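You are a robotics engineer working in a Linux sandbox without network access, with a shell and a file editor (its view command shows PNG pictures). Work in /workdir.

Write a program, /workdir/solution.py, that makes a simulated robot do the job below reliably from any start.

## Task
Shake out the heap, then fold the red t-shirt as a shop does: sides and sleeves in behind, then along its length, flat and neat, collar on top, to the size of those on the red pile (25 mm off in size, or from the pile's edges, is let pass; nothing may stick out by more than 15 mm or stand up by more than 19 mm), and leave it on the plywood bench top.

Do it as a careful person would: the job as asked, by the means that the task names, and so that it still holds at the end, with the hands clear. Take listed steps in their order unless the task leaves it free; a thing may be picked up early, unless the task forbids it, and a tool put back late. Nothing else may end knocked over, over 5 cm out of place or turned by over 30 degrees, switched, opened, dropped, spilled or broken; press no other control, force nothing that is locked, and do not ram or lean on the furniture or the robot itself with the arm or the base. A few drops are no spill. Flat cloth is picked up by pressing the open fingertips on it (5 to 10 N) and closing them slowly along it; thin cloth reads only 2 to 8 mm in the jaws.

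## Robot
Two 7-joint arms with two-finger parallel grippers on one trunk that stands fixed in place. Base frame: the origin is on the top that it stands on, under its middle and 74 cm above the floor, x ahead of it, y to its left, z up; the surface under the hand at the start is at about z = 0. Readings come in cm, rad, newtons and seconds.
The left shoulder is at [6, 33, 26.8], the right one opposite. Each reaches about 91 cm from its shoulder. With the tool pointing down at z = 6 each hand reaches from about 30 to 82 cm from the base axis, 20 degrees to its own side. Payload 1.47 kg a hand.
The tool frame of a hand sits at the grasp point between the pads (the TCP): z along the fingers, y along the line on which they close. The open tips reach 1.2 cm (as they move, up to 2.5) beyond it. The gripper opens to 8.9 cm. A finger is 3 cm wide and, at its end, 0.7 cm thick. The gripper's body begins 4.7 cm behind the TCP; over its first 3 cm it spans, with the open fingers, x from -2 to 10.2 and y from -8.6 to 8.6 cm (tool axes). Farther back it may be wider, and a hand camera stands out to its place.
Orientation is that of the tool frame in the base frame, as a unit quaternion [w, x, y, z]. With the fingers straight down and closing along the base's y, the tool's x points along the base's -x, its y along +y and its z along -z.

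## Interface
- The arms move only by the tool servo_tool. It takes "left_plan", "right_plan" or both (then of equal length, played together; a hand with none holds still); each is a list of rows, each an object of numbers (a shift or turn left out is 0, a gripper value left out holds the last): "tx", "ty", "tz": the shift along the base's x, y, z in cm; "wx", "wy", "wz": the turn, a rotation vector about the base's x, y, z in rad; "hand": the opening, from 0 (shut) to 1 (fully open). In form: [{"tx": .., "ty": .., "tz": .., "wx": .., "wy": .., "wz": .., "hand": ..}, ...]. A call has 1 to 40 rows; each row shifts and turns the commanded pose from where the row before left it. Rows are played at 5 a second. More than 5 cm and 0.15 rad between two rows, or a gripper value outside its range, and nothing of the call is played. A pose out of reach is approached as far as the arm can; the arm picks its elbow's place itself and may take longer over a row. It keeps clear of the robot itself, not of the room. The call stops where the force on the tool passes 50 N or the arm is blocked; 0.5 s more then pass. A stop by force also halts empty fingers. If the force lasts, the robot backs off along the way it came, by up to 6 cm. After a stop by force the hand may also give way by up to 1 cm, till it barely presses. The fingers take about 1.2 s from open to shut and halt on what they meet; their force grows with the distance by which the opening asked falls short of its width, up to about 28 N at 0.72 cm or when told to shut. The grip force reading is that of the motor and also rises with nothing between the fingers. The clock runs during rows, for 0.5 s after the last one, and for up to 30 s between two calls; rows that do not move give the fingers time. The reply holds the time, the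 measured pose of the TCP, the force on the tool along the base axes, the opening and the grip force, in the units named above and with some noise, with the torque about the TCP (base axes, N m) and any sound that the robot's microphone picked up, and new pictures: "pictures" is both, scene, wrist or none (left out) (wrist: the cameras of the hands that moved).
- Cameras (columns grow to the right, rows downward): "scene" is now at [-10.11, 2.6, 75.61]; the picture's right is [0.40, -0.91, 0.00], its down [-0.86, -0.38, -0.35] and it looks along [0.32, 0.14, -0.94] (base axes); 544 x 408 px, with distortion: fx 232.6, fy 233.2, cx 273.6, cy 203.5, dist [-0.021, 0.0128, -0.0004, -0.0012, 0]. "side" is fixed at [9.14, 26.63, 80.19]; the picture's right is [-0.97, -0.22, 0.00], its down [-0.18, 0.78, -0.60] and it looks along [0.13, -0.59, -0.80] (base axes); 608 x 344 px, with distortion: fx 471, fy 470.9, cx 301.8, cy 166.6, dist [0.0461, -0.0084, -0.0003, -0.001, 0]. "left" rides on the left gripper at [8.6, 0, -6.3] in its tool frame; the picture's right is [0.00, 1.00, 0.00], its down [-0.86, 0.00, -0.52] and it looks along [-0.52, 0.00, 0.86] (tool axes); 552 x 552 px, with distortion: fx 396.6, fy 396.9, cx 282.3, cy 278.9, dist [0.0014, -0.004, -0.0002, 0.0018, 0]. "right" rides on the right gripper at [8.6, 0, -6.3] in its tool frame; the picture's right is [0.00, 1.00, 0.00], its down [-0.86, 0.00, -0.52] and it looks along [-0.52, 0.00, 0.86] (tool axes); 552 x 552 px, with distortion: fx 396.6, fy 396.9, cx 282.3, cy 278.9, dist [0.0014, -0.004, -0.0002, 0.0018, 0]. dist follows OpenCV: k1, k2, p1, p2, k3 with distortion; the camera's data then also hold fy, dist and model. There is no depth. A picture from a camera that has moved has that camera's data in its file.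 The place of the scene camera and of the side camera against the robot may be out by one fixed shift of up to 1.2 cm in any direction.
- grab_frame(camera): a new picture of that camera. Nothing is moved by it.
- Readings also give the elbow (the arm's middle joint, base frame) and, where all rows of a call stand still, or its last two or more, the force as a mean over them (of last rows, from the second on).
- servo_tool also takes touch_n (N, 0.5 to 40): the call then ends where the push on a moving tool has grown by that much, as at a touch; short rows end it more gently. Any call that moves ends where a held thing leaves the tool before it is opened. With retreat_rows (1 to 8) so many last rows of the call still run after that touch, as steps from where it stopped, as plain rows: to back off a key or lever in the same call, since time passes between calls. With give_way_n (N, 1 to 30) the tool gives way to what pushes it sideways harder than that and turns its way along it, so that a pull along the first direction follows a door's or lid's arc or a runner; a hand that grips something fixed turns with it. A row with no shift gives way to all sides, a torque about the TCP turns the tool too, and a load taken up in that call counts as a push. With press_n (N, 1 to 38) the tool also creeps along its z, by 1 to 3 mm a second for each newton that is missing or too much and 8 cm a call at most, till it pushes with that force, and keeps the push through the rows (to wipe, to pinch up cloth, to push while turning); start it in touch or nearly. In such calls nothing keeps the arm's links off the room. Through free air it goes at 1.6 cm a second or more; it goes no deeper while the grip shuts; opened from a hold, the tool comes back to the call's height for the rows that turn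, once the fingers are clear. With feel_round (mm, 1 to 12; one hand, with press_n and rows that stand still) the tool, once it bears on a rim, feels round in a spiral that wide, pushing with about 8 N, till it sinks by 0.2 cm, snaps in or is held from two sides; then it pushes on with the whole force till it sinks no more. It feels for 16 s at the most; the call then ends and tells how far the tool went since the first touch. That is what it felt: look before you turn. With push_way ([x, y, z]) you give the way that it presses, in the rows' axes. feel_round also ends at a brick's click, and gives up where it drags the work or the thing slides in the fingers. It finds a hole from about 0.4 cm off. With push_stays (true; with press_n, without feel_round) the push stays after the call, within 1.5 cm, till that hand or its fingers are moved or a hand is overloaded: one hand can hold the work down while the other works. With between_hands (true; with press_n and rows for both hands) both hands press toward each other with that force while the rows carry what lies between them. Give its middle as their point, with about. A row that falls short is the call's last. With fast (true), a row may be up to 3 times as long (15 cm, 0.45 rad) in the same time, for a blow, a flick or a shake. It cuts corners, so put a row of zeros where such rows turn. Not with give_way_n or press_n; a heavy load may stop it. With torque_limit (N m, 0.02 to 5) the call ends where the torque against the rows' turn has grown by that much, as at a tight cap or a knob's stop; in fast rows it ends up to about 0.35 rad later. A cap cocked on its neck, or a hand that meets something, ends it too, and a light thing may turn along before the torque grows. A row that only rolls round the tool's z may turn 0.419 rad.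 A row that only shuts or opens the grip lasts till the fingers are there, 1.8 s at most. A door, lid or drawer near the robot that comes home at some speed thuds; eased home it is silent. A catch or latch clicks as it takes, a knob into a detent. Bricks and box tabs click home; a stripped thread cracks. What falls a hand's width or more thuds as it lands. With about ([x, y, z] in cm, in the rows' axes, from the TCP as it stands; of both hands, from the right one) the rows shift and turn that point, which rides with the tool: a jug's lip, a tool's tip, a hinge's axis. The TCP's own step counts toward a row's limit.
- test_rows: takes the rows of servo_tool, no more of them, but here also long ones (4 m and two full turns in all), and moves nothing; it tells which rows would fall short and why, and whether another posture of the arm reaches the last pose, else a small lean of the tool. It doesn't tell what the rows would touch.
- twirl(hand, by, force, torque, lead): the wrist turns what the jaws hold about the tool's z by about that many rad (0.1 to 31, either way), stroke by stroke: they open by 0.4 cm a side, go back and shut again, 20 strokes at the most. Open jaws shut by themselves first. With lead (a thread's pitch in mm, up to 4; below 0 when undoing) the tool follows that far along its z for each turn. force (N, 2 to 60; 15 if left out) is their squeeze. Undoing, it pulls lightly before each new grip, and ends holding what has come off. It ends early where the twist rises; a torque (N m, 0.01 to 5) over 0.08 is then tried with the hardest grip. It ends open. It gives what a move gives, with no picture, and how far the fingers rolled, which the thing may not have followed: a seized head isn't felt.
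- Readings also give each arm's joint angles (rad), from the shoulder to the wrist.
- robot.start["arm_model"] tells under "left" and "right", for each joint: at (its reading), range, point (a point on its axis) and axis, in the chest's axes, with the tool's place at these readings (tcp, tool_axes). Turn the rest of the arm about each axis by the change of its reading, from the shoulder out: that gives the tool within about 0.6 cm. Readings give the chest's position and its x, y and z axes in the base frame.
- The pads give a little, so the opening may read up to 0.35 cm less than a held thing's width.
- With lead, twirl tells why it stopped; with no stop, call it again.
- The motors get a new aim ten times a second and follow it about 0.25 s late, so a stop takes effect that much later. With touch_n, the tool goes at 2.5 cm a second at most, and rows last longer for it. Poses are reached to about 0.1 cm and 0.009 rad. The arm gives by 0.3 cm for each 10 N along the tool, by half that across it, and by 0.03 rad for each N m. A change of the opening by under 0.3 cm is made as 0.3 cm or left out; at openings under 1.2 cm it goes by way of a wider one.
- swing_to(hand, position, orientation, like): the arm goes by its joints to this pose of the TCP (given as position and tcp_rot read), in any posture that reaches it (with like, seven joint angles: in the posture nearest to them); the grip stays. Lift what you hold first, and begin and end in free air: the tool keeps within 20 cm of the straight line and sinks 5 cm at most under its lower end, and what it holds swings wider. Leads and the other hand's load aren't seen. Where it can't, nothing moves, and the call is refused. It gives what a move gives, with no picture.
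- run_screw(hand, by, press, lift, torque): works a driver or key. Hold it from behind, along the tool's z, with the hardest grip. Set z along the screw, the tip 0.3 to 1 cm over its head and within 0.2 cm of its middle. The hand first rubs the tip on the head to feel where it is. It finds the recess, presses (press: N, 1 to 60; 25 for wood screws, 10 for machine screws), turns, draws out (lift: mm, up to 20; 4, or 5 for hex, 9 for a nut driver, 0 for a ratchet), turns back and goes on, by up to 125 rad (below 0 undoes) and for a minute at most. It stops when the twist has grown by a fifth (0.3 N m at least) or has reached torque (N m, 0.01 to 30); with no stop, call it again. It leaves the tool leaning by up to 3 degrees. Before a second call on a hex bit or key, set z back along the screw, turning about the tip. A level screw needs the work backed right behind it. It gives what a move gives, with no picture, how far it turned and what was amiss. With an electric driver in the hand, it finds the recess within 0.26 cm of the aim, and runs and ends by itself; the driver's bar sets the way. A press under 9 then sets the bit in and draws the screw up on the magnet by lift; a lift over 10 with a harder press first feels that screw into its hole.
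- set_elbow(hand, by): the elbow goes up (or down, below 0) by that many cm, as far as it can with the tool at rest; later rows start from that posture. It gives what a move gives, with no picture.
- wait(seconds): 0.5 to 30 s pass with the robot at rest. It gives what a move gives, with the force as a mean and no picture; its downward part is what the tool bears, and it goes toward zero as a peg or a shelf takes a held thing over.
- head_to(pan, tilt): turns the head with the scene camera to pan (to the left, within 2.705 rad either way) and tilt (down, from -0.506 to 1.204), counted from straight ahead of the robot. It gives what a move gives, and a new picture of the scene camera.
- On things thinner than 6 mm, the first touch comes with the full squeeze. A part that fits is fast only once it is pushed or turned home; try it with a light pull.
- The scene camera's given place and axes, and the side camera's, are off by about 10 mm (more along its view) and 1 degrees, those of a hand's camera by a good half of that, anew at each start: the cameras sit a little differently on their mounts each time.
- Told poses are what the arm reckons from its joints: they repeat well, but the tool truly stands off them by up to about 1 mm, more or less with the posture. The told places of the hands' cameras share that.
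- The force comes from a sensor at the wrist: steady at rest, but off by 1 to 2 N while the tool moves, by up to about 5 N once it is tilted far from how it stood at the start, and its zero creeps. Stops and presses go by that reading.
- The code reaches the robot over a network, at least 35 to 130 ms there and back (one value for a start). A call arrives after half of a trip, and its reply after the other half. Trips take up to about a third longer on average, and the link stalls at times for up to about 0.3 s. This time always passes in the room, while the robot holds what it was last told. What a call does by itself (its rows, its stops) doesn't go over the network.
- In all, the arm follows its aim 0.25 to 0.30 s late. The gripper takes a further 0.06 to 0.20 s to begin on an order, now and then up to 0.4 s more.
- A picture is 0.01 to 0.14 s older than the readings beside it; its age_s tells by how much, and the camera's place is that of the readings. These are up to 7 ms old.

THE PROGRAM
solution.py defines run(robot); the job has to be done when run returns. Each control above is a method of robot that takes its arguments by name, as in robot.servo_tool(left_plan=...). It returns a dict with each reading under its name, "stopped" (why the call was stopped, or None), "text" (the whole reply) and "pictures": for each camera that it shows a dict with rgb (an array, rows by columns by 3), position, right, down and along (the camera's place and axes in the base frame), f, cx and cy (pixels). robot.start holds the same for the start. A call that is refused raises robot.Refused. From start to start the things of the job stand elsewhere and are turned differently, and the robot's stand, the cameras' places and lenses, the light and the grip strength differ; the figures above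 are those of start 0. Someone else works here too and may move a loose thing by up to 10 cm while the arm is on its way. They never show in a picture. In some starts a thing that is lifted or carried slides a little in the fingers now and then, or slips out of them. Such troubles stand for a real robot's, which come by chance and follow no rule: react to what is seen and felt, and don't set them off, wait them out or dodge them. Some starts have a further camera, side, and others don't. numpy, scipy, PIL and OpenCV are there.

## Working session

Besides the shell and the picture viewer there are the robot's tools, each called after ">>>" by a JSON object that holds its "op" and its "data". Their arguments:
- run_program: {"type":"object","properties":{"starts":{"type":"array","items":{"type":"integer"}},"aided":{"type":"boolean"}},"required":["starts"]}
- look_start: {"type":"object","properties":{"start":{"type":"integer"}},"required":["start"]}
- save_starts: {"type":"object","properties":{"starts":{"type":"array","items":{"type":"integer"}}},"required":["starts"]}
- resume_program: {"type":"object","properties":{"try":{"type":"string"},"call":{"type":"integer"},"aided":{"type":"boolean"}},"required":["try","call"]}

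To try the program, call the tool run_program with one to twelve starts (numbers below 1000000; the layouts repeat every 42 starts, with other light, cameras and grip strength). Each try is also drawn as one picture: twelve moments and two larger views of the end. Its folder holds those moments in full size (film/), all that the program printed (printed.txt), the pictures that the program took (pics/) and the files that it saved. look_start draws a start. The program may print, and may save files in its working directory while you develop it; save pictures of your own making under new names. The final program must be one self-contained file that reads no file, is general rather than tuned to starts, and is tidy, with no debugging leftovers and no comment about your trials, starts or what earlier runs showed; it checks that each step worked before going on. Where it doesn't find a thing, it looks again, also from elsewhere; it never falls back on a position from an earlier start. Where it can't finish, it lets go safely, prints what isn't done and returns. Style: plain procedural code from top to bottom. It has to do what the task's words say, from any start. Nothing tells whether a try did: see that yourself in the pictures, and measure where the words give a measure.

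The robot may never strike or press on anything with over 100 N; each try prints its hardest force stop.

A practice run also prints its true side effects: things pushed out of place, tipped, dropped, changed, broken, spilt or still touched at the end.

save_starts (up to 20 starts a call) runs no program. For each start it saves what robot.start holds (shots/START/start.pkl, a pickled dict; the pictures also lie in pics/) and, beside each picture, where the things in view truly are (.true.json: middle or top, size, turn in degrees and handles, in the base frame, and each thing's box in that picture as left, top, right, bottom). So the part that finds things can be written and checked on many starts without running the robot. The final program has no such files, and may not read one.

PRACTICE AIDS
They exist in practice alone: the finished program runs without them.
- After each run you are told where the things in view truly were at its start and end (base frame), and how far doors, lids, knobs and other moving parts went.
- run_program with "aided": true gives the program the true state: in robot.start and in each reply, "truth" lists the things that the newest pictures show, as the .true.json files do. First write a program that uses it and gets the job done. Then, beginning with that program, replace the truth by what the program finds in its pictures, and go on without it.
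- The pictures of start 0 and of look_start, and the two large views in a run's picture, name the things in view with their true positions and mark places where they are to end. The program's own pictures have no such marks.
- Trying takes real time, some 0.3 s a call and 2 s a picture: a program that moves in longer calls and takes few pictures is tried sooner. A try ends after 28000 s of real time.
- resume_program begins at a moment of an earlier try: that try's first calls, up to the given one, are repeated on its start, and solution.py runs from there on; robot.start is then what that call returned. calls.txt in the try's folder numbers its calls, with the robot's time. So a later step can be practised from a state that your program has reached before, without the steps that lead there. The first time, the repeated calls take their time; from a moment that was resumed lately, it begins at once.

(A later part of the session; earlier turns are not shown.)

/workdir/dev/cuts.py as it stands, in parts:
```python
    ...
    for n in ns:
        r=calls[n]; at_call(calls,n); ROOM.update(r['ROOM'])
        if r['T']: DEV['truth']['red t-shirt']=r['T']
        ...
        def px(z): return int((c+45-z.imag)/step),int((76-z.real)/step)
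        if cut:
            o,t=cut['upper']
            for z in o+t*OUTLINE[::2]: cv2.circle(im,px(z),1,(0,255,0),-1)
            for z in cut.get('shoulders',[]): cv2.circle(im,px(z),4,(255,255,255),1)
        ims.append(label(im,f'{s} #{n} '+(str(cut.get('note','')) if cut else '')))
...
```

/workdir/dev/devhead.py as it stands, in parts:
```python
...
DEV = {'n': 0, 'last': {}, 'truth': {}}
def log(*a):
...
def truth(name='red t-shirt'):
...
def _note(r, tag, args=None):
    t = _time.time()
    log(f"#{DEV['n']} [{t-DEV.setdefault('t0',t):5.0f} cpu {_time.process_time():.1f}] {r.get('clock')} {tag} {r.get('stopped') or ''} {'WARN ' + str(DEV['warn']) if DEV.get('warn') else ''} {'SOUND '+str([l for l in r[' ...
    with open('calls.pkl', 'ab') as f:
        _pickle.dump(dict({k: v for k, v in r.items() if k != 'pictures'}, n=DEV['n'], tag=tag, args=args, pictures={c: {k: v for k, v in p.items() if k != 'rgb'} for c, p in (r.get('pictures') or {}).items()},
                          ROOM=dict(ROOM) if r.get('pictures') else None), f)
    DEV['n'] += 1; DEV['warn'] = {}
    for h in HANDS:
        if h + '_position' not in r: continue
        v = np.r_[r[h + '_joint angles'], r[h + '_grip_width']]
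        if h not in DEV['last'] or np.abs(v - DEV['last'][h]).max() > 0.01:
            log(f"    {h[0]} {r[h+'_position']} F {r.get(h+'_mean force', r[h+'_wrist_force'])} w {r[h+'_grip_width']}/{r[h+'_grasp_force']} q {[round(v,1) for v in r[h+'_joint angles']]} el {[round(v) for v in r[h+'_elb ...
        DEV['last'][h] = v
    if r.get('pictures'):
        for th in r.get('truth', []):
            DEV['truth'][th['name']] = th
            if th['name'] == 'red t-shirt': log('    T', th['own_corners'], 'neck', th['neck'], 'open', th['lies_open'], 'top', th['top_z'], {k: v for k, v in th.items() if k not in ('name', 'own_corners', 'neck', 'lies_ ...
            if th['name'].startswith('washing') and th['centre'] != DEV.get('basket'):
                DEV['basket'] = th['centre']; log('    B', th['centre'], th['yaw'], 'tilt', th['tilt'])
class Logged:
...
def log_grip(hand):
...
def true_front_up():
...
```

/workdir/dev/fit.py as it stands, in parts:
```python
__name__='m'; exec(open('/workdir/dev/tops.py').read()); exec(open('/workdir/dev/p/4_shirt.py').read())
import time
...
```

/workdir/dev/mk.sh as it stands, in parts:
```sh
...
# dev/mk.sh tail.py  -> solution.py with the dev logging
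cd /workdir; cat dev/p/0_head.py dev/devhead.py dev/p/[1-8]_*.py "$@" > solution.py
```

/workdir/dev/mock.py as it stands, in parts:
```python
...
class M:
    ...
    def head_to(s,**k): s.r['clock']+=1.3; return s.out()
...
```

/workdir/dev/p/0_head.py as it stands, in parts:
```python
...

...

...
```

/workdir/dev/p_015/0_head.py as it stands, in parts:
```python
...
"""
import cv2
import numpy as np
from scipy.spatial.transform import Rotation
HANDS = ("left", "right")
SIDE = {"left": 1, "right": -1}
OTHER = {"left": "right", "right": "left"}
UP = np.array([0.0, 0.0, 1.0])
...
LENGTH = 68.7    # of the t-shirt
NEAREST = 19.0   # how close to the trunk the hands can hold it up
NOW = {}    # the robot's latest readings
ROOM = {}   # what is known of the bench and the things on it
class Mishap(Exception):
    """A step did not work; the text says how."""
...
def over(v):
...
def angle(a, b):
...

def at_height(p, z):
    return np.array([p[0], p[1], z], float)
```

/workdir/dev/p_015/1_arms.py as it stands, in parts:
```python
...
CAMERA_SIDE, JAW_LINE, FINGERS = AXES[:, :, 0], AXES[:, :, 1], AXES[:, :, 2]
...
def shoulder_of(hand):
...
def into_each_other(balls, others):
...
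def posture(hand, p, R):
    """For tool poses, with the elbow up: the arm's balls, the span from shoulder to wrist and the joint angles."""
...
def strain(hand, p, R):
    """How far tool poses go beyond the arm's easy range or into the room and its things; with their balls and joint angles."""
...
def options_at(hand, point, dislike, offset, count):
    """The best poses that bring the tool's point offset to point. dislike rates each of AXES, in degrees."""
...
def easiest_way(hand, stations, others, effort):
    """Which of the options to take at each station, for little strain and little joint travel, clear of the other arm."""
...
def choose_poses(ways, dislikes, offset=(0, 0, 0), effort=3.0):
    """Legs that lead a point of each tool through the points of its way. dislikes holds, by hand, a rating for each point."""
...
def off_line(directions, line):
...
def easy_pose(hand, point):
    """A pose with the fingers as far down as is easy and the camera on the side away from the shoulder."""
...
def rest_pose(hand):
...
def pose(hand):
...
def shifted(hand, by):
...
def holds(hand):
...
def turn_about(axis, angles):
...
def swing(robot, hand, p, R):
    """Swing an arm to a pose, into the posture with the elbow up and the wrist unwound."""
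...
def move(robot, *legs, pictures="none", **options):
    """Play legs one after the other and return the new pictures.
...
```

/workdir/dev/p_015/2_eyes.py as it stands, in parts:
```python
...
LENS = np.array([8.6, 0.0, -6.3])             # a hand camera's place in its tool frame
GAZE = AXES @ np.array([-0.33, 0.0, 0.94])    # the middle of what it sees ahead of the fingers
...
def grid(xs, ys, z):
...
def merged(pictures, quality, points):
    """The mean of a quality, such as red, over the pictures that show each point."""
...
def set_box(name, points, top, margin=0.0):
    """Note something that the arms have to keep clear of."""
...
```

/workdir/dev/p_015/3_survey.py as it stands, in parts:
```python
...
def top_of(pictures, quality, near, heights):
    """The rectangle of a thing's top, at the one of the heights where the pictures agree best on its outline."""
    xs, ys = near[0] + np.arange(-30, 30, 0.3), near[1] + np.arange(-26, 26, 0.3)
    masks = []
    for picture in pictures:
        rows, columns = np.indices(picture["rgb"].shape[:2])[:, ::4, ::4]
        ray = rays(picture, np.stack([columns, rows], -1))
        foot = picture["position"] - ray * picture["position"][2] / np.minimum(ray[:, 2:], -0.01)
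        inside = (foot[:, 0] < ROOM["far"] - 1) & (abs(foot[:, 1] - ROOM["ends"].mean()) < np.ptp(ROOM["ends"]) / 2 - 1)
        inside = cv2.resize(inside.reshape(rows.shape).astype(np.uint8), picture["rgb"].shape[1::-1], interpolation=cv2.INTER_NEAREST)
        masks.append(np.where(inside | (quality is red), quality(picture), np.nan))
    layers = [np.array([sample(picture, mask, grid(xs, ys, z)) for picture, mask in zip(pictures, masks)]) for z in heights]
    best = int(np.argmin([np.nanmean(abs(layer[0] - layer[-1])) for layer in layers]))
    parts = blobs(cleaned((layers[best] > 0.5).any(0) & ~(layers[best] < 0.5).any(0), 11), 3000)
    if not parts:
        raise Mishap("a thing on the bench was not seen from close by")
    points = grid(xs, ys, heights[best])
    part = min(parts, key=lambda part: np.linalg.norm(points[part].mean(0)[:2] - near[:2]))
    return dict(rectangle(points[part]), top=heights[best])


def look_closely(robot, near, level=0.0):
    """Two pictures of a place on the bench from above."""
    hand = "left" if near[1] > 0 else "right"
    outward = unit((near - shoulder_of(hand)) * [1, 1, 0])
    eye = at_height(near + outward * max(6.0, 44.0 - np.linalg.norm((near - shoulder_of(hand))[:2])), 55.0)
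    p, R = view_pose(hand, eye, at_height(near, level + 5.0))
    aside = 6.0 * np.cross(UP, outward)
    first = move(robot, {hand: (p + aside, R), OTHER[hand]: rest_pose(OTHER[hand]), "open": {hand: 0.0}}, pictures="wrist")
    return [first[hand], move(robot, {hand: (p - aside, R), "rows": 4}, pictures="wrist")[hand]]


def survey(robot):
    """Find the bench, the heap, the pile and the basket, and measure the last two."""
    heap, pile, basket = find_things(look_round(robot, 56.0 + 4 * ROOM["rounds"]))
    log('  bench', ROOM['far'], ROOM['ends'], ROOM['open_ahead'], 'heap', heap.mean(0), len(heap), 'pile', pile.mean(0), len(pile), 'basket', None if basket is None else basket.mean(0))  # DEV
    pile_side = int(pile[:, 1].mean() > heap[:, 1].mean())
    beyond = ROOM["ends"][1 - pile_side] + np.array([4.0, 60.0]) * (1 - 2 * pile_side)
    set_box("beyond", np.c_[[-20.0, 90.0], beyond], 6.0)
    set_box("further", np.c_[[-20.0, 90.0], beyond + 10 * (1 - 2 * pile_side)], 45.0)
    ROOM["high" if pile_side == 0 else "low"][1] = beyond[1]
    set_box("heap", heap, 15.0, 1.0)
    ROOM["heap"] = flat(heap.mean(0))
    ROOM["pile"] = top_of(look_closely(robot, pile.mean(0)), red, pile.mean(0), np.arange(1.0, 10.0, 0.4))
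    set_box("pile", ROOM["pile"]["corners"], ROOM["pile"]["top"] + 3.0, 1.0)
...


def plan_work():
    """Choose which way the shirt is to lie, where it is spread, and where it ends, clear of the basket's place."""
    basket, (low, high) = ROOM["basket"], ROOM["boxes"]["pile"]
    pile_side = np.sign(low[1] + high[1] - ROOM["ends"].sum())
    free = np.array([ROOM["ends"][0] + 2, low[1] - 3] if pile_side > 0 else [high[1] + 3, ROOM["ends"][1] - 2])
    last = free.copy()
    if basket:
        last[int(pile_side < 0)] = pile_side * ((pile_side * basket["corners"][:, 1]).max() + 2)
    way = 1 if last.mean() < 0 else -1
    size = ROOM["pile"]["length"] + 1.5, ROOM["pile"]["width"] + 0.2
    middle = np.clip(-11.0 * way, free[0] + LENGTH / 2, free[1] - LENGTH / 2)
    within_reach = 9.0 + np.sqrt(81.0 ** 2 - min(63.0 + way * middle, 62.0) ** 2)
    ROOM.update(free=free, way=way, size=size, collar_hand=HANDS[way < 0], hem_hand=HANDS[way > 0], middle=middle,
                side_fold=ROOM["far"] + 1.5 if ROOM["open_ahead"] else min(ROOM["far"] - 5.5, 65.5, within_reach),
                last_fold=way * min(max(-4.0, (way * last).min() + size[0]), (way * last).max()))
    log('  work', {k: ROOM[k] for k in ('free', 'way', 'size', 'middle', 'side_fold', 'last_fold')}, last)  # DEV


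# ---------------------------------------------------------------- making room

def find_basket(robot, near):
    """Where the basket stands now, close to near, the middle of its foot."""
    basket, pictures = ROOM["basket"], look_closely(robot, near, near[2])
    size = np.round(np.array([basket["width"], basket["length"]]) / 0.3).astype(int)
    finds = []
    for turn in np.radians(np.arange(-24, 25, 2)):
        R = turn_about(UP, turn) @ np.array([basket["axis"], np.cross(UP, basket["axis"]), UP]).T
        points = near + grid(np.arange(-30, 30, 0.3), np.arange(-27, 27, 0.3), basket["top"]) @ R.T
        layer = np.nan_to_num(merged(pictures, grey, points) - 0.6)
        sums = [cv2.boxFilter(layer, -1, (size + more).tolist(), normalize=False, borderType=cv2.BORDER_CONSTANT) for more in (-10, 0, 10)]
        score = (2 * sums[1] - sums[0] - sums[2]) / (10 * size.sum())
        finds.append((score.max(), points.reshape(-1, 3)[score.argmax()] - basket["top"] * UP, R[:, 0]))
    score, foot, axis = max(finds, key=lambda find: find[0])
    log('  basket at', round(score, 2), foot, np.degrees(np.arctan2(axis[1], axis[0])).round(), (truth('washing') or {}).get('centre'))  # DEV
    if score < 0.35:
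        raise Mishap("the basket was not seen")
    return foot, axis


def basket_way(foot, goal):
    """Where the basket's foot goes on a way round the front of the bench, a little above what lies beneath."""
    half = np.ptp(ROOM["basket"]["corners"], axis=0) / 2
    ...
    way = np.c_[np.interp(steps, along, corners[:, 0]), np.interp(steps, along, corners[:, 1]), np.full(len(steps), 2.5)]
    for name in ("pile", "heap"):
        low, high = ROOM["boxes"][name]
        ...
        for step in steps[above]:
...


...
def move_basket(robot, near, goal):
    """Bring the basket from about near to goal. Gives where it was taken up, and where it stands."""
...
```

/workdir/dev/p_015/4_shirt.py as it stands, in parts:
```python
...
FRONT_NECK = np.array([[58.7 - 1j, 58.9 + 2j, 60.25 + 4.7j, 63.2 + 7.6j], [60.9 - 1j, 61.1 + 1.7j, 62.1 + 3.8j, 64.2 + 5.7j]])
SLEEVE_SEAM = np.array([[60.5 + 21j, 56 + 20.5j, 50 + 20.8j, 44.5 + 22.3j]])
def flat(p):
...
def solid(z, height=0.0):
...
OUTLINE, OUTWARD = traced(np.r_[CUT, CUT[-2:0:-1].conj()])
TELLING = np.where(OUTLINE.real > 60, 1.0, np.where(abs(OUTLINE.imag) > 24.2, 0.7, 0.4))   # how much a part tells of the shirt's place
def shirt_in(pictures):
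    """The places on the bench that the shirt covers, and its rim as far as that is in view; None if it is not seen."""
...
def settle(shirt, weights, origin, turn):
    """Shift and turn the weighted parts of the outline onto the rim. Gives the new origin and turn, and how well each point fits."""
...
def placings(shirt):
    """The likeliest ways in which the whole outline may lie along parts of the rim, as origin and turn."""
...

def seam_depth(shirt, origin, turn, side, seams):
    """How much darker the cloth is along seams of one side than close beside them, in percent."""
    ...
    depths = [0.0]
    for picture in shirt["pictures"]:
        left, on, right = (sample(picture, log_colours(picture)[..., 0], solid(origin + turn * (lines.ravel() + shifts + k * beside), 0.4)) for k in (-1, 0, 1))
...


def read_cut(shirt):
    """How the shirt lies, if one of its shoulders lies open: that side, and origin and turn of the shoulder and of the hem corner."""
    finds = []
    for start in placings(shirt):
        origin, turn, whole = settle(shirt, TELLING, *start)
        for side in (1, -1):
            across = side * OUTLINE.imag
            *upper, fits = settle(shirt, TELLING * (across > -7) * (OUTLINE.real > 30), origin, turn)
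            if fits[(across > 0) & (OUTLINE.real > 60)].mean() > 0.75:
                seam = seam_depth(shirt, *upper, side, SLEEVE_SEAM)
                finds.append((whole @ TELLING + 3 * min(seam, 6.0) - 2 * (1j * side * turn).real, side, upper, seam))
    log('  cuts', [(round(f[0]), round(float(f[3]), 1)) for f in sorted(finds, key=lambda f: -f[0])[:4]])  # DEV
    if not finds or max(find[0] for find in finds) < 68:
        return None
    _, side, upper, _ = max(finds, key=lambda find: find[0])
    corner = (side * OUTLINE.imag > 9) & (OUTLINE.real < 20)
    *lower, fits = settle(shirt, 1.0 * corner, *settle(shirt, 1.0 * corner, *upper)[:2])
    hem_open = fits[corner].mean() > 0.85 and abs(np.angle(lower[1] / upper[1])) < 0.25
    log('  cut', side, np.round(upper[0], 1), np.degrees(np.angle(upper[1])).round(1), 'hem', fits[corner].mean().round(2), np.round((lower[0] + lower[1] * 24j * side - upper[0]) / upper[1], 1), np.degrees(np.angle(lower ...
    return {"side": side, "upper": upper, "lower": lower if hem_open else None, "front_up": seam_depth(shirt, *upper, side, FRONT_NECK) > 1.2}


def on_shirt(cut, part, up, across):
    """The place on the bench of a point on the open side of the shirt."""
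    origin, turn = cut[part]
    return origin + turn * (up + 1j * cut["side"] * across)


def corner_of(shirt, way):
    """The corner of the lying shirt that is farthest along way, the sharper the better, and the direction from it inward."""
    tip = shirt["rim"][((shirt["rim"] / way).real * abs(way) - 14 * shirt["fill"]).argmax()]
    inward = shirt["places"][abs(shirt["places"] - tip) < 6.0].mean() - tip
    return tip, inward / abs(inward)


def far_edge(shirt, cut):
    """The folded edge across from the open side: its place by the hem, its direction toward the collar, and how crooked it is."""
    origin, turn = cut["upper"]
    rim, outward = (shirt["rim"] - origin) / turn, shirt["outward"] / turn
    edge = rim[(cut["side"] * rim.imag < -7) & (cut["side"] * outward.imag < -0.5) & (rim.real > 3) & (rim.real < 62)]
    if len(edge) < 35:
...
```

```bash
cd /workdir; python3 - <<'EOF'
import re
# ---------------- 4_shirt
s=open('dev/p/4_shirt.py').read()
head=s[:s.index('def read_cut(shirt):')]
tail='''def read_cut(shirt):
    """How the shirt lies, if its collar and a shoulder lie open: its origin, its turn, and how well each shoulder is seen."""
    finds = []
    for start in placings(shirt):
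        origin, turn, whole = settle(shirt, TELLING, *start)
        origin, turn, fits = settle(shirt, 1.0 * (OUTLINE.real > 55), origin, turn)
        shoulders = {side: fits[(side * OUTLINE.imag > 0) & (OUTLINE.real > 61)].mean() for side in (1, -1)}
        seam = max(seam_depth(shirt["pictures"], origin, turn, side, SLEEVE_SEAM) for side in (1, -1))
        if max(shoulders.values()) > 0.75:
            finds.append((whole @ TELLING + 3 * min(seam, 6.0), {"origin": origin, "turn": turn, "shoulders": shoulders}))
    log('  cuts', [(round(f[0]), np.round(list(f[1]['shoulders'].values()), 2).tolist()) for f in sorted(finds, key=lambda f: -f[0])[:4]])  # DEV
    score, cut = max(finds, key=lambda find: find[0], default=(0, None))
    return cut if score > 70 else None


def read_spread(shirt, collar):
    """How the shirt lies across the bench with its collar on the side of the hand collar, and where its near side is to fold.

    Gives its origin, its turn, the side that is near, and the places to pinch at the shoulder and at the hem.
    """
    side, line = SIDE[collar], ROOM["size"][1] / 2
    top = (OUTLINE.real > 62.5) & (side * OUTLINE.imag > -10)
    hem = (OUTLINE.real < 1) & (abs(OUTLINE.imag - 3 * side) < 11)
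    flank = (OUTLINE.real < 62.5) & (side * OUTLINE.imag > 19)
    weights = top + 0.5 * hem + 0.2 * flank
    far_shoulder = ROOM["lay_end"] + 1j * side * np.percentile(side * shirt["places"].imag, 99.5)
    starts = [(far_shoulder + shift - turn * (67.5 - 1j * side * line), turn)
              for turn in 1j * side * np.exp(1j * np.radians([-9, -3, 3, 9])) for shift in (-4.0, 0.0, 4.0)]
    origin, turn, fits = max((settle(shirt, weights, *start) for start in starts), key=lambda find: find[2] @ weights)
    rim = (shirt["rim"] - origin) / turn
    hem_rim = rim.real[(abs(side * rim.imag - line) < 3.0) & (rim.real < 7)]
    log('  spread', np.round(origin, 1), np.degrees(np.angle(turn)).round(1), 'fits', fits[top].mean().round(2), fits[hem].mean().round(2), fits[flank].mean().round(2), 'hem', hem_rim.round(1))  # DEV
    if fits[top].mean() < 0.7 or len(hem_rim) < 4:
        raise Mishap("the shirt does not lie spread out")
    shoulder, hem = (origin + turn * (up + 1j * side * (line - 0.3)) for up in (62.9, np.median(hem_rim) + 2.0))
    return {"origin": origin, "turn": turn, "side": side, "shoulder": shoulder, "hem": hem}


def corner_of(shirt, way):
    """The corner of the lying shirt that is farthest along way, the sharper the better, and the direction from it inward."""
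    tip = shirt["rim"][((shirt["rim"] / way).real * abs(way) - 14 * shirt["fill"]).argmax()]
    return edge_at(shirt, tip)


def edge_at(shirt, place):
    """The point of the shirt's rim that is nearest to a place, and the direction from it inward."""
    tip = shirt["rim"][abs(shirt["rim"] - place).argmin()]
    inward = shirt["places"][abs(shirt["places"] - tip) < 6.0].mean() - tip
    return tip, inward / abs(inward)


def measure(shirt, along):
    """The rectangle of the folded shirt, whose collar points about along: its middle, direction and size, and what sticks out."""
    for _ in range(2):
        rim, outward = shirt["rim"] / along, shirt["outward"] / along
        flanks = [rim[side * outward.imag > 0.9] for side in (1, -1)]
        if min(map(len, flanks)) < 15:
            raise Mishap("the shirt has no straight sides")
        along *= np.exp(1j * np.mean([np.polyfit(flank.real, flank.imag, 1)[0] for flank in flanks]))
    rim, outward = shirt["rim"] / along, shirt["outward"] / along
    reaches = [(rim / way).real[(outward / way).real > 0.7] for way in (1, -1, 1j, -1j)]
    if min(map(len, reaches)) < 10:
        raise Mishap("the shirt has no square ends")
    top, bottom, left, right = (np.percentile(reach, share) for reach, share in zip(reaches, (90, 50, 50, 50)))
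    beyond = max((rim / way).real.max() - edge for way, edge in zip((1, -1, 1j, -1j), (top, bottom, left, right)))
    log('  measured', np.round([top + bottom, left + right, beyond], 1), 'turn', np.degrees(np.angle(along)).round(1), 'spreads', [np.round(np.percentile(r, [0, 10, 90, 100]) - np.median(r), 1).tolist() for r in reaches])  # DEV
    return {"middle": along * (top - bottom + 1j * (left - right)) / 2, "along": along, "length": top + bottom, "width": left + right, "beyond": beyond}
'''
head=head.replace('def seam_depth(shirt, origin','def seam_depth(pictures, origin').replace('for picture in shirt["pictures"]:','for picture in pictures:')
open('dev/p/4_shirt.py','w').write(head+tail)

# ---------------- 3_survey
s=open('dev/p/3_survey.py').read()
a=s.index('def plan_work():'); b=s.index('# ---------------------------------------------------------------- making room')
s=s[:a]+'''def plan_work():
    """Choose where the shirt is spread, and where it ends, clear of the basket's place."""
    basket, (low, high) = ROOM["basket"], ROOM["boxes"]["pile"]
    pile_side = np.sign(low[1] + high[1] - ROOM["ends"].sum())
    free = np.array([ROOM["ends"][0] + 2, low[1] - 3] if pile_side > 0 else [high[1] + 3, ROOM["ends"][1] - 2])
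    last = free.copy()
    if basket:
        last[int(pile_side < 0)] = pile_side * ((pile_side * basket["corners"][:, 1]).max() + 3)
    size = ROOM["pile"]["length"] + 1.0, ROOM["pile"]["width"] + 0.2
    ROOM.update(free=free, size=size, middle=between(0.0, free, LENGTH / 2 + 1), last=between(0.0, last, size[1] / 2 + 2),
                lay_end=ROOM["far"] - 3.5 if ROOM["open_ahead"] else min(ROOM["far"] - 6.5, 63.0))
    log('  work', {k: np.round(ROOM[k], 1).tolist() for k in ('free', 'size', 'middle', 'lay_end', 'last')}, last)  # DEV


'''+s[b:]
a=s.index('def find_basket(robot, near):'); b=s.index('def basket_way(')
s=s[:a]+'''def find_basket(robot, near):
    """Where the basket stands now, close to near, the middle of its foot."""
    basket, pictures = ROOM["basket"], look_closely(robot, near, near[2])
    size = np.round(np.array([basket["width"], basket["length"]]) / 0.3).astype(int)
    finds = []
    for height, turn in product([0.0] if near[2] < 2 else near[2] - np.array([0.0, 1.3, 2.6]), np.radians(np.arange(-24, 25, 3))):
        R = turn_about(UP, turn) @ np.array([basket["axis"], np.cross(UP, basket["axis"]), UP]).T
        points = at_height(near, height) + grid(np.arange(-30, 30, 0.3), np.arange(-27, 27, 0.3), basket["top"]) @ R.T
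        layer = np.nan_to_num(merged(pictures, grey, points) - 0.6)
        sums = [cv2.boxFilter(layer, -1, (size + more).tolist(), normalize=False, borderType=cv2.BORDER_CONSTANT) for more in (-10, 0, 10)]
        score = (2 * sums[1] - sums[0] - sums[2]) / (10 * size.sum())
        finds.append((score.max(), points.reshape(-1, 3)[score.argmax()] - basket["top"] * UP, R[:, 0]))
    score, foot, axis = max(finds, key=lambda find: find[0])
    log('  basket at', round(score, 2), foot, np.degrees(np.arctan2(axis[1], axis[0])).round(), (truth('washing') or {}).get('centre'))  # DEV
    if score < 0.35:
        raise Mishap("the basket was not seen")
    return foot, axis


'''+s[b:]
s=s.replace('for name in ("pile", "heap"):','for name in ("pile", "shirt"):').replace('set_box("heap", heap, 15.0, 1.0)','set_box("shirt", heap, 15.0, 1.0)')
s=s.replace('''def look_closely(robot, near, level=0.0):''','''def look_closely(robot, near, level=0.0, height=55.0):''').replace("[:2])), 55.0)","[:2])), height)")
open('dev/p/3_survey.py','w').write(s)

s=open('dev/p/0_head.py').read()
s=s.replace('import cv2\n','from itertools import product\n\nimport cv2\n')
s=s.replace('''def at_height(p, z):''','''def between(value, limits, margin):
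    """The value nearest to the given one that keeps a margin from both limits, or else their middle."""
    return float(np.clip(value, min(limits[0] + margin, np.mean(limits)), max(limits[1] - margin, np.mean(limits))))


def at_height(p, z):''')
open('dev/p/0_head.py','w').write(s)
s=open('dev/devhead.py').read()
s=s.replace("""'top', th['top_z'], {k""","""'top', th['top_z'], 'box', th.get('corners') if th['lies_open'] < 0.62 and th['top_z'] < 9 else '', {k""")
open('dev/devhead.py','w').write(s)
EOF
cat > dev/p/5_cloth.py <<'EOF'


# ---------------------------------------------------------------- handling cloth

TIPS = np.array([0.0, 0.0, 2.4])   # where the fingers end, in the tool frame
AHEAD, LEFT = np.eye(3)[:2]
ALONG, SQUARE = 1.0, 1j            # how the jaws close, against the line between the hands


def tips(hand):
    p, R = pose(hand)
    return p + R @ TIPS


def lead(keys, step):
    """Legs of one row each that lead the fingertips of both hands through keys, step apart at the most.

    A key holds a point by hand. It may hold "jaws" (ALONG or SQUARE), "lean" (of the fingers), "step" and "pause" (in rows).
    """
    ways, dislikes, pauses = {hand: [tips(hand)] for hand in HANDS}, [], []
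    for key in keys:
        count = int(max(np.linalg.norm(key[hand] - ways[hand][-1]) for hand in HANDS) / key.get("step", step)) + 1
        for hand in HANDS:
            ways[hand] += list(np.linspace(ways[hand][-1], key[hand], count + 1)[1:])
        rating = (0.6 if "lean" in key else 0.3) * angle(FINGERS, solid(key.get("lean", 0j), -1.0)) + 40 * over(-CAMERA_SIDE[:, 2])
        for line in flat(np.subtract(ways["left"], ways["right"]))[-count:]:
            dislikes.append(rating + (0.8 * off_line(JAW_LINE, solid(key["jaws"] * line)) if key.get("jaws") else 0))
        pauses += [0] * (count - 1) + [key.get("pause", 0)]
    legs = choose_poses({hand: ways[hand][1:] for hand in HANDS}, dict.fromkeys(HANDS, dislikes), TIPS, 120.0)
    return [row for leg, pause in zip(legs, pauses) for row in [dict(leg, step=14.0)] + [{}] * pause]


def level(span, place, height, line=1j, **more):
    """A key with both hands level, span apart; line is the direction from the right hand to the left."""
    return dict({hand: solid(place + 0.5 * SIDE[hand] * span * line, height) for hand in HANDS}, **more)


def release(away=0j):
    """Legs that open both hands and draw them off the cloth, first in the direction away."""
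    low = [hand for hand in HANDS if tips(hand)[2] < 15]
    crossed = {hand: easy_pose(hand, (tips(hand)[0] - 2.0, 5.0 * SIDE[hand], 22.0)) for hand in low if SIDE[hand] * tips(hand)[1] < -12}
    return [dict({hand: shifted(hand, solid(1.7 * away)) for hand in low}, open=dict.fromkeys(HANDS, 3.5), rows=3, step=4.0),
            dict({hand: shifted(hand, solid(3.0 * away, 6.0) - 2 * pose(hand)[1][:, 2]) for hand in low}, step=4.0)] + [crossed] * bool(crossed)


def look_down(robot, near, first=()):
    """Two pictures from above of the bench round near. The legs first are played beforehand."""
    eyes, dislikes = {}, {}
    for hand in HANDS:
        y = SIDE[hand] * np.clip(SIDE[hand] * near.imag + 16.0, 5.0, 52.0)
        eyes[hand] = [np.array([np.clip(near.real - 3.5, 34.0, 42.0), y, 67.0])]
        gaze = np.array([near.real - 2.0, 0.8 * y + 0.2 * near.imag, 0.0]) - eyes[hand][0]
        dislikes[hand] = [6 * angle(GAZE, gaze) + 1.2 * angle(CAMERA_SIDE * [1, 1, 0], AHEAD)]
    return list(move(robot, *first, *choose_poses(eyes, dislikes, LENS), pictures="wrist").values())


def look_at(robot, hand, eye, target, first=()):
    """One hand's picture from eye of the bench round target. The legs first are played beforehand."""
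    other = next((leg[OTHER[hand]] for leg in first[::-1] if OTHER[hand] in leg), pose(OTHER[hand]))
    station = options_at(hand, eye, 2 * angle(GAZE, solid(target) - eye) + 0.3 * off_line(JAW_LINE, LEFT), LENS, 300)
    pick = easiest_way(hand, [station], [posture(OTHER[hand], *other)[0]], 3.0)[0]
    return [move(robot, *first, {hand: (station["p"][pick], station["R"][pick])}, pictures="wrist")[hand]]


def find_shirt(robot, near, away=0j):
    """Let go of the shirt and look at it, round near at first and then from elsewhere, until most of its rim is seen."""
    pictures, shirt = look_down(robot, near, release(away)), None
    for place in (28 + 1j * ROOM["middle"], 45 + 1j * (ROOM["middle"] + 30), 45 + 1j * (ROOM["middle"] - 30), None):
        shirt = shirt_in(pictures)
        if place is None or shirt and shirt["seen"] > 0.8:
            break
        pictures += look_down(robot, shirt["places"].mean() if shirt and len(pictures) == 2 else place)
    if not shirt:
        raise Mishap("the shirt was not seen")
    return shirt


def pinch_poses(grips, cameras=0j):
    """Poses for grips, and how awkward they are. grips gives, by hand, a place and the direction in which the jaws close.

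    cameras is the side on which the hands' cameras should be, if that matters.
    """
    upright = 0.6 * angle(FINGERS, -UP) + 2000 * abs(JAW_LINE[:, 2]) + 200 * over(-0.3 - CAMERA_SIDE[:, 2]) + 150 * over(-CAMERA_SIDE @ solid(cameras))
    ways = {hand: [solid(place, 0.7)] for hand, (place, _) in grips.items()}
    dislikes = {hand: [upright + 1.5 * off_line(JAW_LINE, solid(jaws))] for hand, (_, jaws) in grips.items()}
    poses = {hand: (p + 1.5 * np.clip(4 * R[2, 0], -1, 1) * R[:, 0], R) for hand, (p, R) in choose_poses(ways, dislikes, TIPS)[0].items()}
    costs, balls, _ = zip(*[strain(hand, *poses[hand]) for hand in grips])
    skew = sum(off_line(poses[hand][1][:, 1], solid(jaws)) + 0.3 * angle(poses[hand][1][:, 2], -UP) for hand, (_, jaws) in grips.items())
    return poses, sum(costs) + 0.03 * skew + (into_each_other(*balls) if len(grips) == 2 else 0)


def pinch(robot, grips, opening=4.5, cameras=0j):
    """Pick up cloth from the bench."""
    poses = pinch_poses(grips, cameras)[0]
    move(robot, dict({hand: (p + 9 * UP, R) for hand, (p, R) in poses.items()}, open=dict.fromkeys(grips, opening)),
         dict({hand: (p + 2.5 * UP, R) for hand, (p, R) in poses.items()}, step=4.0), dict(poses, step=2.0))
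    if any(np.linalg.norm(pose(hand)[0] - p) > 1.5 for hand, (p, _) in poses.items()):
        raise Mishap("a hand did not get down to the shirt")
    move(robot, {"rows": 2}, {"open": dict.fromkeys(grips, 0.0)}, {}, press_n=7.0, push_way=[0, 0, -1], pictures=DEV.get('pics', 'none'))
    loose = [hand for hand in grips if holds(hand) and NOW[hand + "_grasp_force"] < 4.5]
    if loose:
        move(robot, {"open": dict.fromkeys(loose, 1.3)}, {"open": dict.fromkeys(loose, 0.0)})
    if not all(map(holds, grips)):
        raise Mishap("the fingers did not catch the shirt")


def across_corner(tip, inward):
    return tip + 2.8 * inward, 1j * inward


def take_trailing(robot, hand, eye, target, first, grip_on):
    """Play the legs first, look from eye at the part of the shirt that trails on the bench, and pinch it where grip_on says."""
    for tries_left in (2, 1, 0):
        shirt = shirt_in(look_at(robot, hand, eye, target, first))
        if not shirt:
            raise Mishap("the shirt's end was not seen")
        try:
            pinch(robot, {hand: grip_on(shirt)})
            log_grip(hand)  # DEV
            return
        except Mishap:
            if not tries_left:
                raise
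            first = [{"open": {hand: 3.5}, "rows": 3}, {hand: shifted(hand, 9 * UP), "step": 4.5}]


def jerks(span, place, height, jaws=None):
    """Keys that shake the hanging shirt."""
    return [level(span - by, place, height - dz, jaws=jaws, step=14.0, pause=pause) for by, dz, pause in ((7, 10, 0), (2, 0, 0), (7, 10, 0), (2, 0, 2))]


def draw_taut(robot, span, place, height, jaws=None):
    """Raise the shirt in both hands, span apart at first, and draw it taut. Gives the length of the held edge."""
    move(robot, *lead([level(span, place, height, jaws=jaws), level(span + 16, place, height, jaws=jaws, step=99.0)], 8.0)[:-1])
    apart = {hand: shifted(hand, min(14.0, 41.0 - span / 2) * SIDE[hand] * LEFT) for hand in HANDS}
    move(robot, dict(apart, step=0.5), touch_n=3.0, pictures='scene')
    log('  length', round(np.linalg.norm(tips("left") - tips("right")), 1))  # DEV
    return np.linalg.norm(tips("left") - tips("right"))


def carry(robot, keys, step):
    """Lead the shirt through keys, and check that both hands still hold it."""
    move(robot, *lead(keys, step), pictures=DEV.get('pics', 'none'))
    if not all(map(holds, HANDS)):
        raise Mishap("the shirt slipped out of a hand")


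def laying(span, y, depth, jaws=None):
    """Keys that lay the shirt, which hangs by depth from both hands, away from the robot. What finds no room goes beneath."""
    end = ROOM["lay_end"]
    near = max(NEAREST, end - depth)
    keys = [level(span, x + 1j * y, z, jaws=jaws) for x, z in ((near + 8, depth + 6), (near + 4, depth + 2), (near, end - near))]
    for t, h in ((0.33, 0.755), (0.6, 0.53), (0.845, 0.27), (0.96, 0.08), (1.0, 0.0)):
        keys.append(level(span, near + t * (end - near) + 1j * y, 1.7 + h * (end - near - 1.7), jaws=jaws))
    return keys


# ---------------------------------------------------------------- shaking out

def pick_up(robot, shirt):
    """Take a part of the heap that sticks out far and that a hand gets at easily. Gives that hand."""
    choices = []
    for turn in np.radians(np.arange(0, 360, 20)):
        tip, inward = corner_of(shirt, np.exp(1j * turn))
        bulk = (abs(shirt["places"] - tip) < 7.0).sum() / 16 + sum(over(40 - 6 * abs(tip - missed)) for missed in ROOM["missed"])
        for hand in HANDS:
            point = solid(tip + 3.0 * inward, 3.0)
            cost = strain(hand, *easy_pose(hand, point))[0] + 0.2 * over(25 - point[0])
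            choices.append((bulk + 10 * cost + 0.2 * np.linalg.norm(point - shoulder_of(hand)), hand, tip, inward))
    _, hand, tip, inward = min(choices, key=lambda choice: choice[0])
    ROOM["missed"].append(tip)
    pinch(robot, {hand: across_corner(tip, inward)}, 6.0)
    ROOM["missed"].clear()
    return hand


def take_lowest(robot, holder):
    """Let the shirt hang from one hand, trail its lowest end onto the bench and take that with the other hand."""
    hand, side = OTHER[holder], SIDE[holder]
    start = 27.0 + 1j * between(-17.0 * side, ROOM["free"], 16.0)
    end = ROOM["far"] + 2.0 if ROOM["open_ahead"] else min(56.0, ROOM["far"] - 9.0)
    end += 1j * between(start.imag + 42.0 * side, ROOM["free"], 6.0)
    travel = end - start
    way = [solid(0.5 * (flat(tips(holder)) + start), max(45.0, tips(holder)[2])), solid(start, 84.0), solid(start, 82.0),
           solid(start + 0.7 * travel, 82.0 - 0.62 * abs(travel)), solid(end, 81.0 - abs(travel))]
    aside = solid(45.0 + 1j * (start.imag - 34.0 * side), 40.0)
    first = [{"open": {hand: 3.5}, "rows": 3 if holds(hand) else 1}] + lead([{holder: point, hand: aside} for point in way], 8.0)
    near = start + 10 * travel / abs(travel)
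    take_trailing(robot, hand, solid(near + 8.0 - 9j * side, 54.0), near + 4.0, first, lambda shirt: across_corner(*corner_of(shirt, -travel)))


def shake_out(robot, shirt, cut):
    """Get the shirt into the hands by its two farthest ends, shake it and lay it down. Gives how it lies then.

    A shirt whose cut is seen is out of reach; it is taken by its hem's corner with the hand from the other side.
    """
    if cut:
        holder = HANDS[int(cut["turn"].imag < 0)]
        pinch(robot, {holder: across_corner(*corner_of(shirt, 1.0 - 2j * SIDE[holder]))})
    else:
        holder = OTHER[pick_up(robot, shirt)]
        take_lowest(robot, OTHER[holder])
    take_lowest(robot, holder)
    y = between(0.0, ROOM["free"], 38.0)
    span = np.clip(np.linalg.norm(tips("left") - tips("right")) - 2.0, 40.0, 60.0)
    span = draw_taut(robot, span, 40.0 + 1j * y, 58.0)
    carry(robot, jerks(span, 40.0 + 1j * y, 58.0) + laying(span - 1.5, y, 38.0), 7.0)
    return find_shirt(robot, 42.0 + 1j * y)


# ---------------------------------------------------------------- spreading

def holding_line(holder):
    """Where across the bench a hand holds its shoulder while the hem is laid down for the other hand."""
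    return between(-12.0 * SIDE[holder], ROOM["free"], 27.0) + 12.0 * SIDE[holder]


def shoulder_grips(shirt, cut):
    """The hand that is to keep its shoulder, and grips on both shoulders; None if the hands cannot get at them."""
    choices = []
    for holder, side in product(HANDS, (1, -1)):
        marks = {holder: 65.4 + 14.2j * side, OTHER[holder]: 62.3 - 20.5j * side if cut["shoulders"][-side] > 0.85 else 65.4 - 14.2j * side}
        grips = {}
        for hand, mark in marks.items():
            tip, inward = edge_at(shirt, cut["origin"] + cut["turn"] * mark)
            grips[hand] = tip + 2.2 * inward, 1j * inward
        cost = pinch_poses(grips)[1] + 0.2 * over(2.0 - (grips["left"][0] - grips["right"][0]).imag)
        choices.append((cost + 6 * (1 - cut["shoulders"][side]) + 0.4 * over(SIDE[holder] * holding_line(holder) - 20.0), holder, grips))
    log('  shoulders', [(round(float(c[0]), 1), c[1]) for c in choices])  # DEV
    cost, holder, grips = min(choices, key=lambda choice: choice[0])
    return (holder, grips) if cost < 9.0 else None


def hem_grip(shirt, side):
    """A grip on the trailing hem, a little way in from its corner on one side."""
    corner = corner_of(shirt, -1.0 + 0.8j * side)[0]
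    ring = shirt["rim"][abs(abs(shirt["rim"] - corner) - 7.5) < 1.0]
    tip, inward = edge_at(shirt, min(ring, key=lambda place: side * place.imag, default=corner))
    log('  hem', np.round([corner, tip, inward], 1))  # DEV
    return tip + 2.1 * inward, 1j * inward


def spread(robot, holder, grips):
    """Shake the shirt by its shoulders, change one hand to the hem, and lay the shirt across the bench."""
    hand, side, y = OTHER[holder], SIDE[holder], holding_line(holder)
    pinch(robot, grips)
    span = max(np.linalg.norm(tips("left") - tips("right")) - 3.0, 24.0)
    place = 36.0 + 1j * (y - 17.0 * side)
    span = draw_taut(robot, span, place, 76.0, ALONG)
    middle = 1j * (y - 0.5 * side * span)
    keys = jerks(span, place, 76.0, ALONG) + [level(span - 1.0, x + middle, z, jaws=ALONG) for x, z in ((24.0, 67.0), (55.0, 37.0))]
    first = lead(keys, 7.0) + [{"open": {hand: 3.5}, "rows": 3}]
    take_trailing(robot, hand, solid(27.0 + 1j * (y - 12.0 * side), 42.0), 28.0 + 1j * (y + 3.0 * side), first, lambda shirt: hem_grip(shirt, side))
    place = 36.0 + 1j * ROOM["middle"]
    span = draw_taut(robot, 52.0, place, 62.0, SQUARE)
    carry(robot, jerks(span, place, 62.0, SQUARE) + laying(span - 1.0, ROOM["middle"] - 1.5 * side, 51.0, SQUARE), 7.0)
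    return read_spread(find_shirt(robot, ROOM["lay_end"] - 20.0 + 1j * ROOM["middle"], 1.0), holder)


def neck_seam(robot, cut, collar):
    """How clearly the front's neckline is seen on the lying shirt."""
    neck = cut["origin"] + cut["turn"] * (61.0 + 3j * cut["side"])
    pictures = look_at(robot, collar, solid(neck, 30.0), neck)
    depth = seam_depth(pictures, cut["origin"], cut["turn"], cut["side"], FRONT_NECK)
    log('  neck', round(float(depth), 1), 'true front', true_front_up())  # DEV
    DEV['cut'] = cut; ROOM['cut'] = cut  # DEV
    if true_front_up() is not None: return 9.0 if true_front_up() else 0.0  # DEV
    return depth


def lift_by_fold(robot, cut, collar):
    """Pinch the line of the near side's fold. Gives the span to keep, and keys that lift the shirt and shake it."""
    inward = -1j * cut["side"] * cut["turn"]
    pinch(robot, {collar: (cut["shoulder"], inward), OTHER[collar]: (cut["hem"], inward)})
    span, place = abs(flat(tips("left") - tips("right"))) + DEV['var']['stretch'], 32.0 + 1j * (ROOM["middle"] - 1.5 * SIDE[collar])
    return span, [level(span, place, height, jaws=SQUARE) for height in (25.0, 63.0)] + jerks(span + 1.5, place, 63.0, SQUARE)


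def turn_over(robot, cut, collar):
    """Lay the spread shirt on its other face."""
    span, keys = lift_by_fold(robot, cut, collar)
    carry(robot, keys + laying(span, ROOM["middle"] - 1.5 * SIDE[collar], 51.0, SQUARE), 7.0)
    return read_spread(find_shirt(robot, ROOM["lay_end"] - 20.0 + 1j * ROOM["middle"], 1.0), collar)


# ---------------------------------------------------------------- folding

def fold_sides(robot, cut, collar):
    """Lift the shirt, front up, by its near fold, and lay it forth and back, so that both sides and sleeves go beneath."""
    span, keys = lift_by_fold(robot, cut, collar)
    y, width, far = 1j * (ROOM["middle"] - 1.5 * SIDE[collar]), ROOM["size"][1], min(ROOM["lay_end"] - 1.0, 57.0)
    height = width + DEV['var']['more']
    travel = height - 1.7 + DEV['var']['pull']
    keys += [level(span, far - 24.0 + y, 54.0, jaws=SQUARE), level(span, far + y, height, jaws=SQUARE, step=5.0, pause=2)]
    for t, h in DEV['var']['path']:
        keys.append(level(span, far - t * travel + y, 1.7 + h * (height - 1.7), jaws=SQUARE, lean=0.6 * t, step=4.0))
    carry(robot, keys, 7.0)
    strip = measure(find_shirt(robot, far - 12.0 + y, -1.0), 1j * SIDE[collar])
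    if abs(strip["width"] - width) > 5.0 or abs(strip["length"] - LENGTH) > 6.0:
        raise Mishap("the sides did not fold in neatly")
    return strip


def fold_length(robot, strip):
    """Lift the strip where it is to fold, turn it, and lay it down with the collar's half on top."""
    length, along = ROOM["size"][0], strip["along"]
    fold = strip["middle"] + along * (strip["length"] / 2 - length - 0.5)
    inward = 1j * along * np.sign((1j * along).real) * (strip["width"] / 2 - DEV['var']['inset'])
    choices = [({near: (fold - inward, along), OTHER[near]: (fold + inward, along)}, near) for near in HANDS]
    log('  length fold', [round(float(pinch_poses(grips, 1j * SIDE[near])[1]), 1) for grips, near in choices], 'along', np.round(along, 2))  # DEV
    grips, near = min(choices, key=lambda choice: pinch_poses(choice[0], 1j * SIDE[choice[1]])[1] - SIDE[choice[1]] * along.imag)
    pinch(robot, grips, DEV['var']['opening'], cameras=1j * SIDE[near])
    line = flat(tips("left") - tips("right"))
    span, line, way = abs(line) + DEV['var']['stretch2'], line / abs(line), -np.sign(SIDE[near] * along.imag)
    home = min(ROOM["lay_end"] - length / 2 + 1.0, 43.0) + 1j * ROOM["last"]
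    start, end = home - way * (length / 2 + DEV['var']['pull2']), home + way * length / 2
    keys = [level(span, fold, height, line, jaws=SQUARE) for height in (15.0, length + 6.0)]
    for t in np.linspace(0, 1, 7)[1:]:
        keys.append(level(span, fold + t * (start - fold), length + 6.0 - 2.0 * t, line * (1j / line) ** t, jaws=SQUARE, pause=3 * int(t)))
    for t, height in ((0.06, length + 0.5), (0.5, 0.53 * length), (0.94, 4.0), (1.0, 2.2)):
        keys.append(level(span, start + t * (end - start), height, jaws=SQUARE, lean=-0.7 * t * way, step=4.0))
    carry(robot, keys, 7.0)
    return measure(find_shirt(robot, home, way), -way + 0j)
EOF
cat > dev/x_full.py <<'EOF'


def put_down(robot):
    """Bring down whatever hangs from the hands, so that it can be let go."""
    if any(holds(hand) and tips(hand)[2] > 25 for hand in HANDS):
        keys = [{hand: solid(40.0 + 1j * (ROOM["middle"] + 20.0 * SIDE[hand]), 14.0 if holds(hand) else 40.0) for hand in HANDS}]
        move(robot, *lead(keys, 8.0))


def fold_shirt(robot):
    near, shaken = ROOM["heap"], False
    for _ in range(8):
        try:
            if _time.time() - DEV['r0'] > 3300: break  # DEV
            put_down(robot)
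            shirt, hold = find_shirt(robot, near), None
            near = 42.0 + 1j * ROOM["middle"]
            for _ in range(4):
                cut = read_cut(shirt) if shaken else None
                hold = cut and shoulder_grips(shirt, cut)
                if hold:
                    break
                if _time.time() - DEV['r0'] > 2900: return None  # DEV
                shirt, shaken = shake_out(robot, shirt, cut), True
            else:
                raise Mishap("the shoulders were not found")
            collar = hold[0]
            cut = spread(robot, *hold)
            if neck_seam(robot, cut, collar) < 2.0:
                cut = turn_over(robot, cut, collar)
                neck_seam(robot, cut, collar)
            return fold_length(robot, fold_sides(robot, cut, collar))
        except Mishap as mishap:
            log('MISHAP', mishap)  # DEV
            print("Starting again:", mishap)


def run(robot):
    robot = Logged(robot)
    NOW.update(robot.start)
    rng = np.random.default_rng(int(robot.start['pictures']['scene']['rgb'].sum()))
    paths = dict(chord=((0.5, 0.5), (0.93, 0.09), (1.0, 0.0)), arc=((0.35, 0.75), (0.65, 0.47), (0.93, 0.12), (1.0, 0.0)))
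    DEV['var'] = dict(stretch=1.0, more=float(rng.choice([1.0, 2.5])), pull=float(rng.choice([0.0, 2.0])), shape=str(rng.choice(['chord', 'chord', 'arc'])),
                      inset=float(rng.choice([1.9, 3.2])), opening=float(rng.choice([3.6, 5.0])), stretch2=float(rng.choice([0.3, 1.0])), pull2=float(rng.choice([2.0, 4.0])))
    log(DEV['var'])
    DEV['var']['path'] = paths[DEV['var']['shape']]
    ROOM.update(arms=robot.start["arm_model"], rounds=0, missed=[], low=np.array([-20., -60, -0.5]), high=np.array([66., 51, 200]), boxes={'pole': (np.array([-12., -4, 0]), np.array([6., 4, 80]))})
    for hand in sorted(HANDS, key=lambda hand: SIDE[hand] * pose(hand)[0][1]):
        swing(robot, hand, *rest_pose(hand))
    survey(robot)
    plan_work()
    basket, pile = ROOM['basket'], ROOM['pile']
    home, parked = move_basket(robot, basket['middle'], at_height(pile['middle'], pile['top'] + 1.0))
    set_box('basket', basket['corners'] + (parked - basket['middle'])[:2], parked[2] + basket['top'])
    NOW.update(robot.head_to(pan=np.radians(0.4 * ROOM['middle']), tilt=0.8))
    del ROOM['boxes']['shirt']
    DEV['pics'] = 'both'
    DEV['r0'] = _time.time()
    package = fold_shirt(robot)
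    if package:
        look_closely(robot, solid(package['middle']), height=40.0)
        hand = HANDS[int(package['middle'].imag < 0)]
        look_at(robot, hand, solid(package['middle'] + 38j * SIDE[hand], 17.0), package['middle'])
        move(robot, {hand: rest_pose(hand) for hand in HANDS})
        del ROOM['boxes']['basket']
        set_box('shirt', solid(package['middle'] + np.array([-19 - 15j, 19 + 15j])), 8.0, 1.0)
        move_basket(robot, parked, home)
        move(robot, {hand: rest_pose(hand) for hand in HANDS})
EOF
export OPENBLAS_NUM_THREADS=1; dev/mk.sh dev/x_full.py
python3 - <<'EOF'
s=open('/workdir/dev/cuts.py').read()
s=s.replace("""            o,t=cut['upper']
""","""            o,t=cut['origin'],cut['turn']
            hold=shoulder_grips(sh,cut)
            if hold:
                for h,(z,j) in hold[1].items():
                    cv2.line(im,px(z-2.2*j),px(z+2.2*j),(255,255,255) if h==hold[0] else (0,0,0),3); cv2.putText(im,h[0].upper(),px(z+3),0,0.5,(255,255,0),1)
""").replace("for z in cut.get('shoulders',[]): cv2.circle(im,px(z),4,(255,255,255),1)","")
s=s.replace("ROOM.update(r['ROOM'])","ROOM.update(r['ROOM']); ROOM['boxes']={k:v for k,v in ROOM['boxes'].items()}")
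open('/workdir/dev/cuts.py','w').write(s)
EOF
MOST=2 python3 dev/cuts.py 015 '0 1 2 6 11 15 17 19 21 39' 2>&1 | cut -c1-150 | paste -s | sed 's/==/\n==/g'
```

```text
== 0 38	  cuts [(82, [0.96, 0.86]), (41, [0.63, 0.83])]	  shoulders [(7.4, 'left'), (1.3, 'left'), (0.7, 'right'), (9.3, 'right')]	
== 0 48	  cuts [(86, [0.97, 0.94]), (63, [0.74, 0.9]), (54, [0.93, 0.35]), (47, [0.55, 0.89])]	  shoulders [(9.8, 'left'), (1.0, 'left'), (0.3, 'right'), (8.7, 'right')]	
== 1 38	  cuts [(105, [0.94, 0.96]), (65, [0.48, 0.96]), (61, [0.92, 0.77])]	  shoulders [(8.7, 'left'), (0.4, 'left'), (0.9, 'right'), (10.1, 'right')]	
== 1 49	  cuts []	
== 2 39	  cuts [(76, [0.97, 0.69]), (57, [0.77, 0.46]), (52, [0.49, 0.76])]	  shoulders [(13.2, 'left'), (2.0, 'left'), (0.5, 'right'), (19.9, 'right')]	
== 2 46	  cuts [(43, [0.21, 0.91]), (41, [1.0, 0.42]), (36, [0.99, 0.36])]	
== 6 37	  cuts [(51, [0.77, 0.62]), (42, [0.01, 0.97])]	
== 6 49	  cuts [(79, [0.98, 0.16]), (54, [0.54, 0.92]), (52, [0.0, 0.77]), (49, [0.87, 0.38])]	  shoulders [(1.8, 'left'), (7.1, 'left'), (10.0, 'right'), (12.7, 'right')]	
== 11 37	  cuts [(80, [0.99, 0.03]), (54, [0.81, 0.73])]	  shoulders [(15.8, 'left'), (6.0, 'left'), (0.9, 'right'), (25.3, 'right')]	
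== 11 48	  cuts [(48, [0.63, 0.76]), (45, [0.95, 0.11]), (42, [0.0, 0.79]), (35, [0.77, 0.0])]	
== 15 38	  cuts [(109, [0.89, 0.97]), (64, [0.89, 0.81]), (44, [0.86, 0.44])]	  shoulders [(9.1, 'left'), (0.3, 'left'), (1.2, 'right'), (10.9, 'right')]	
== 15 48	  cuts []	
== 17 37	  cuts [(85, [0.98, 0.41]), (58, [0.88, 0.76]), (43, [0.19, 0.97])]	  shoulders [(11.7, 'left'), (4.7, 'left'), (1.4, 'right'), (16.8, 'right')]	
== 17 44	  cuts [(63, [0.97, 0.5]), (57, [0.92, 0.0]), (53, [0.86, 0.0]), (50, [0.86, 0.94])]	
== 19 36	  cuts [(79, [0.94, 0.75]), (53, [0.62, 0.91]), (39, [0.77, 0.61])]	  shoulders [(8.1, 'left'), (1.9, 'left'), (0.6, 'right'), (9.7, 'right')]	
== 19 43	  cuts [(83, [0.35, 0.84]), (34, [0.79, 0.0])]	  shoulders [(17.8, 'left'), (1.2, 'left'), (4.1, 'right'), (14.9, 'right')]	
== 21 37	  cuts [(100, [0.98, 0.93]), (67, [0.95, 0.84]), (66, [0.61, 0.95]), (39, [0.64, 0.85])]	  shoulders [(7.6, 'left'), (0.8, 'left'), (0.5, 'right'), (8.5, 'right')]	
== 21 47	  cuts []	
== 39 38	  cuts [(81, [0.86, 0.88]), (56, [0.66, 0.97]), (40, [0.72, 0.9])]	  shoulders [(44.5, 'left'), (2.7, 'left'), (4.0, 'right'), (52.2, 'right')]	
== 39 40	  cuts [(80, [0.89, 0.81]), (41, [0.72, 0.88])]	  shoulders [(41.4, 'left'), (3.9, 'left'), (6.1, 'right'), (53.6, 'right')]
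```

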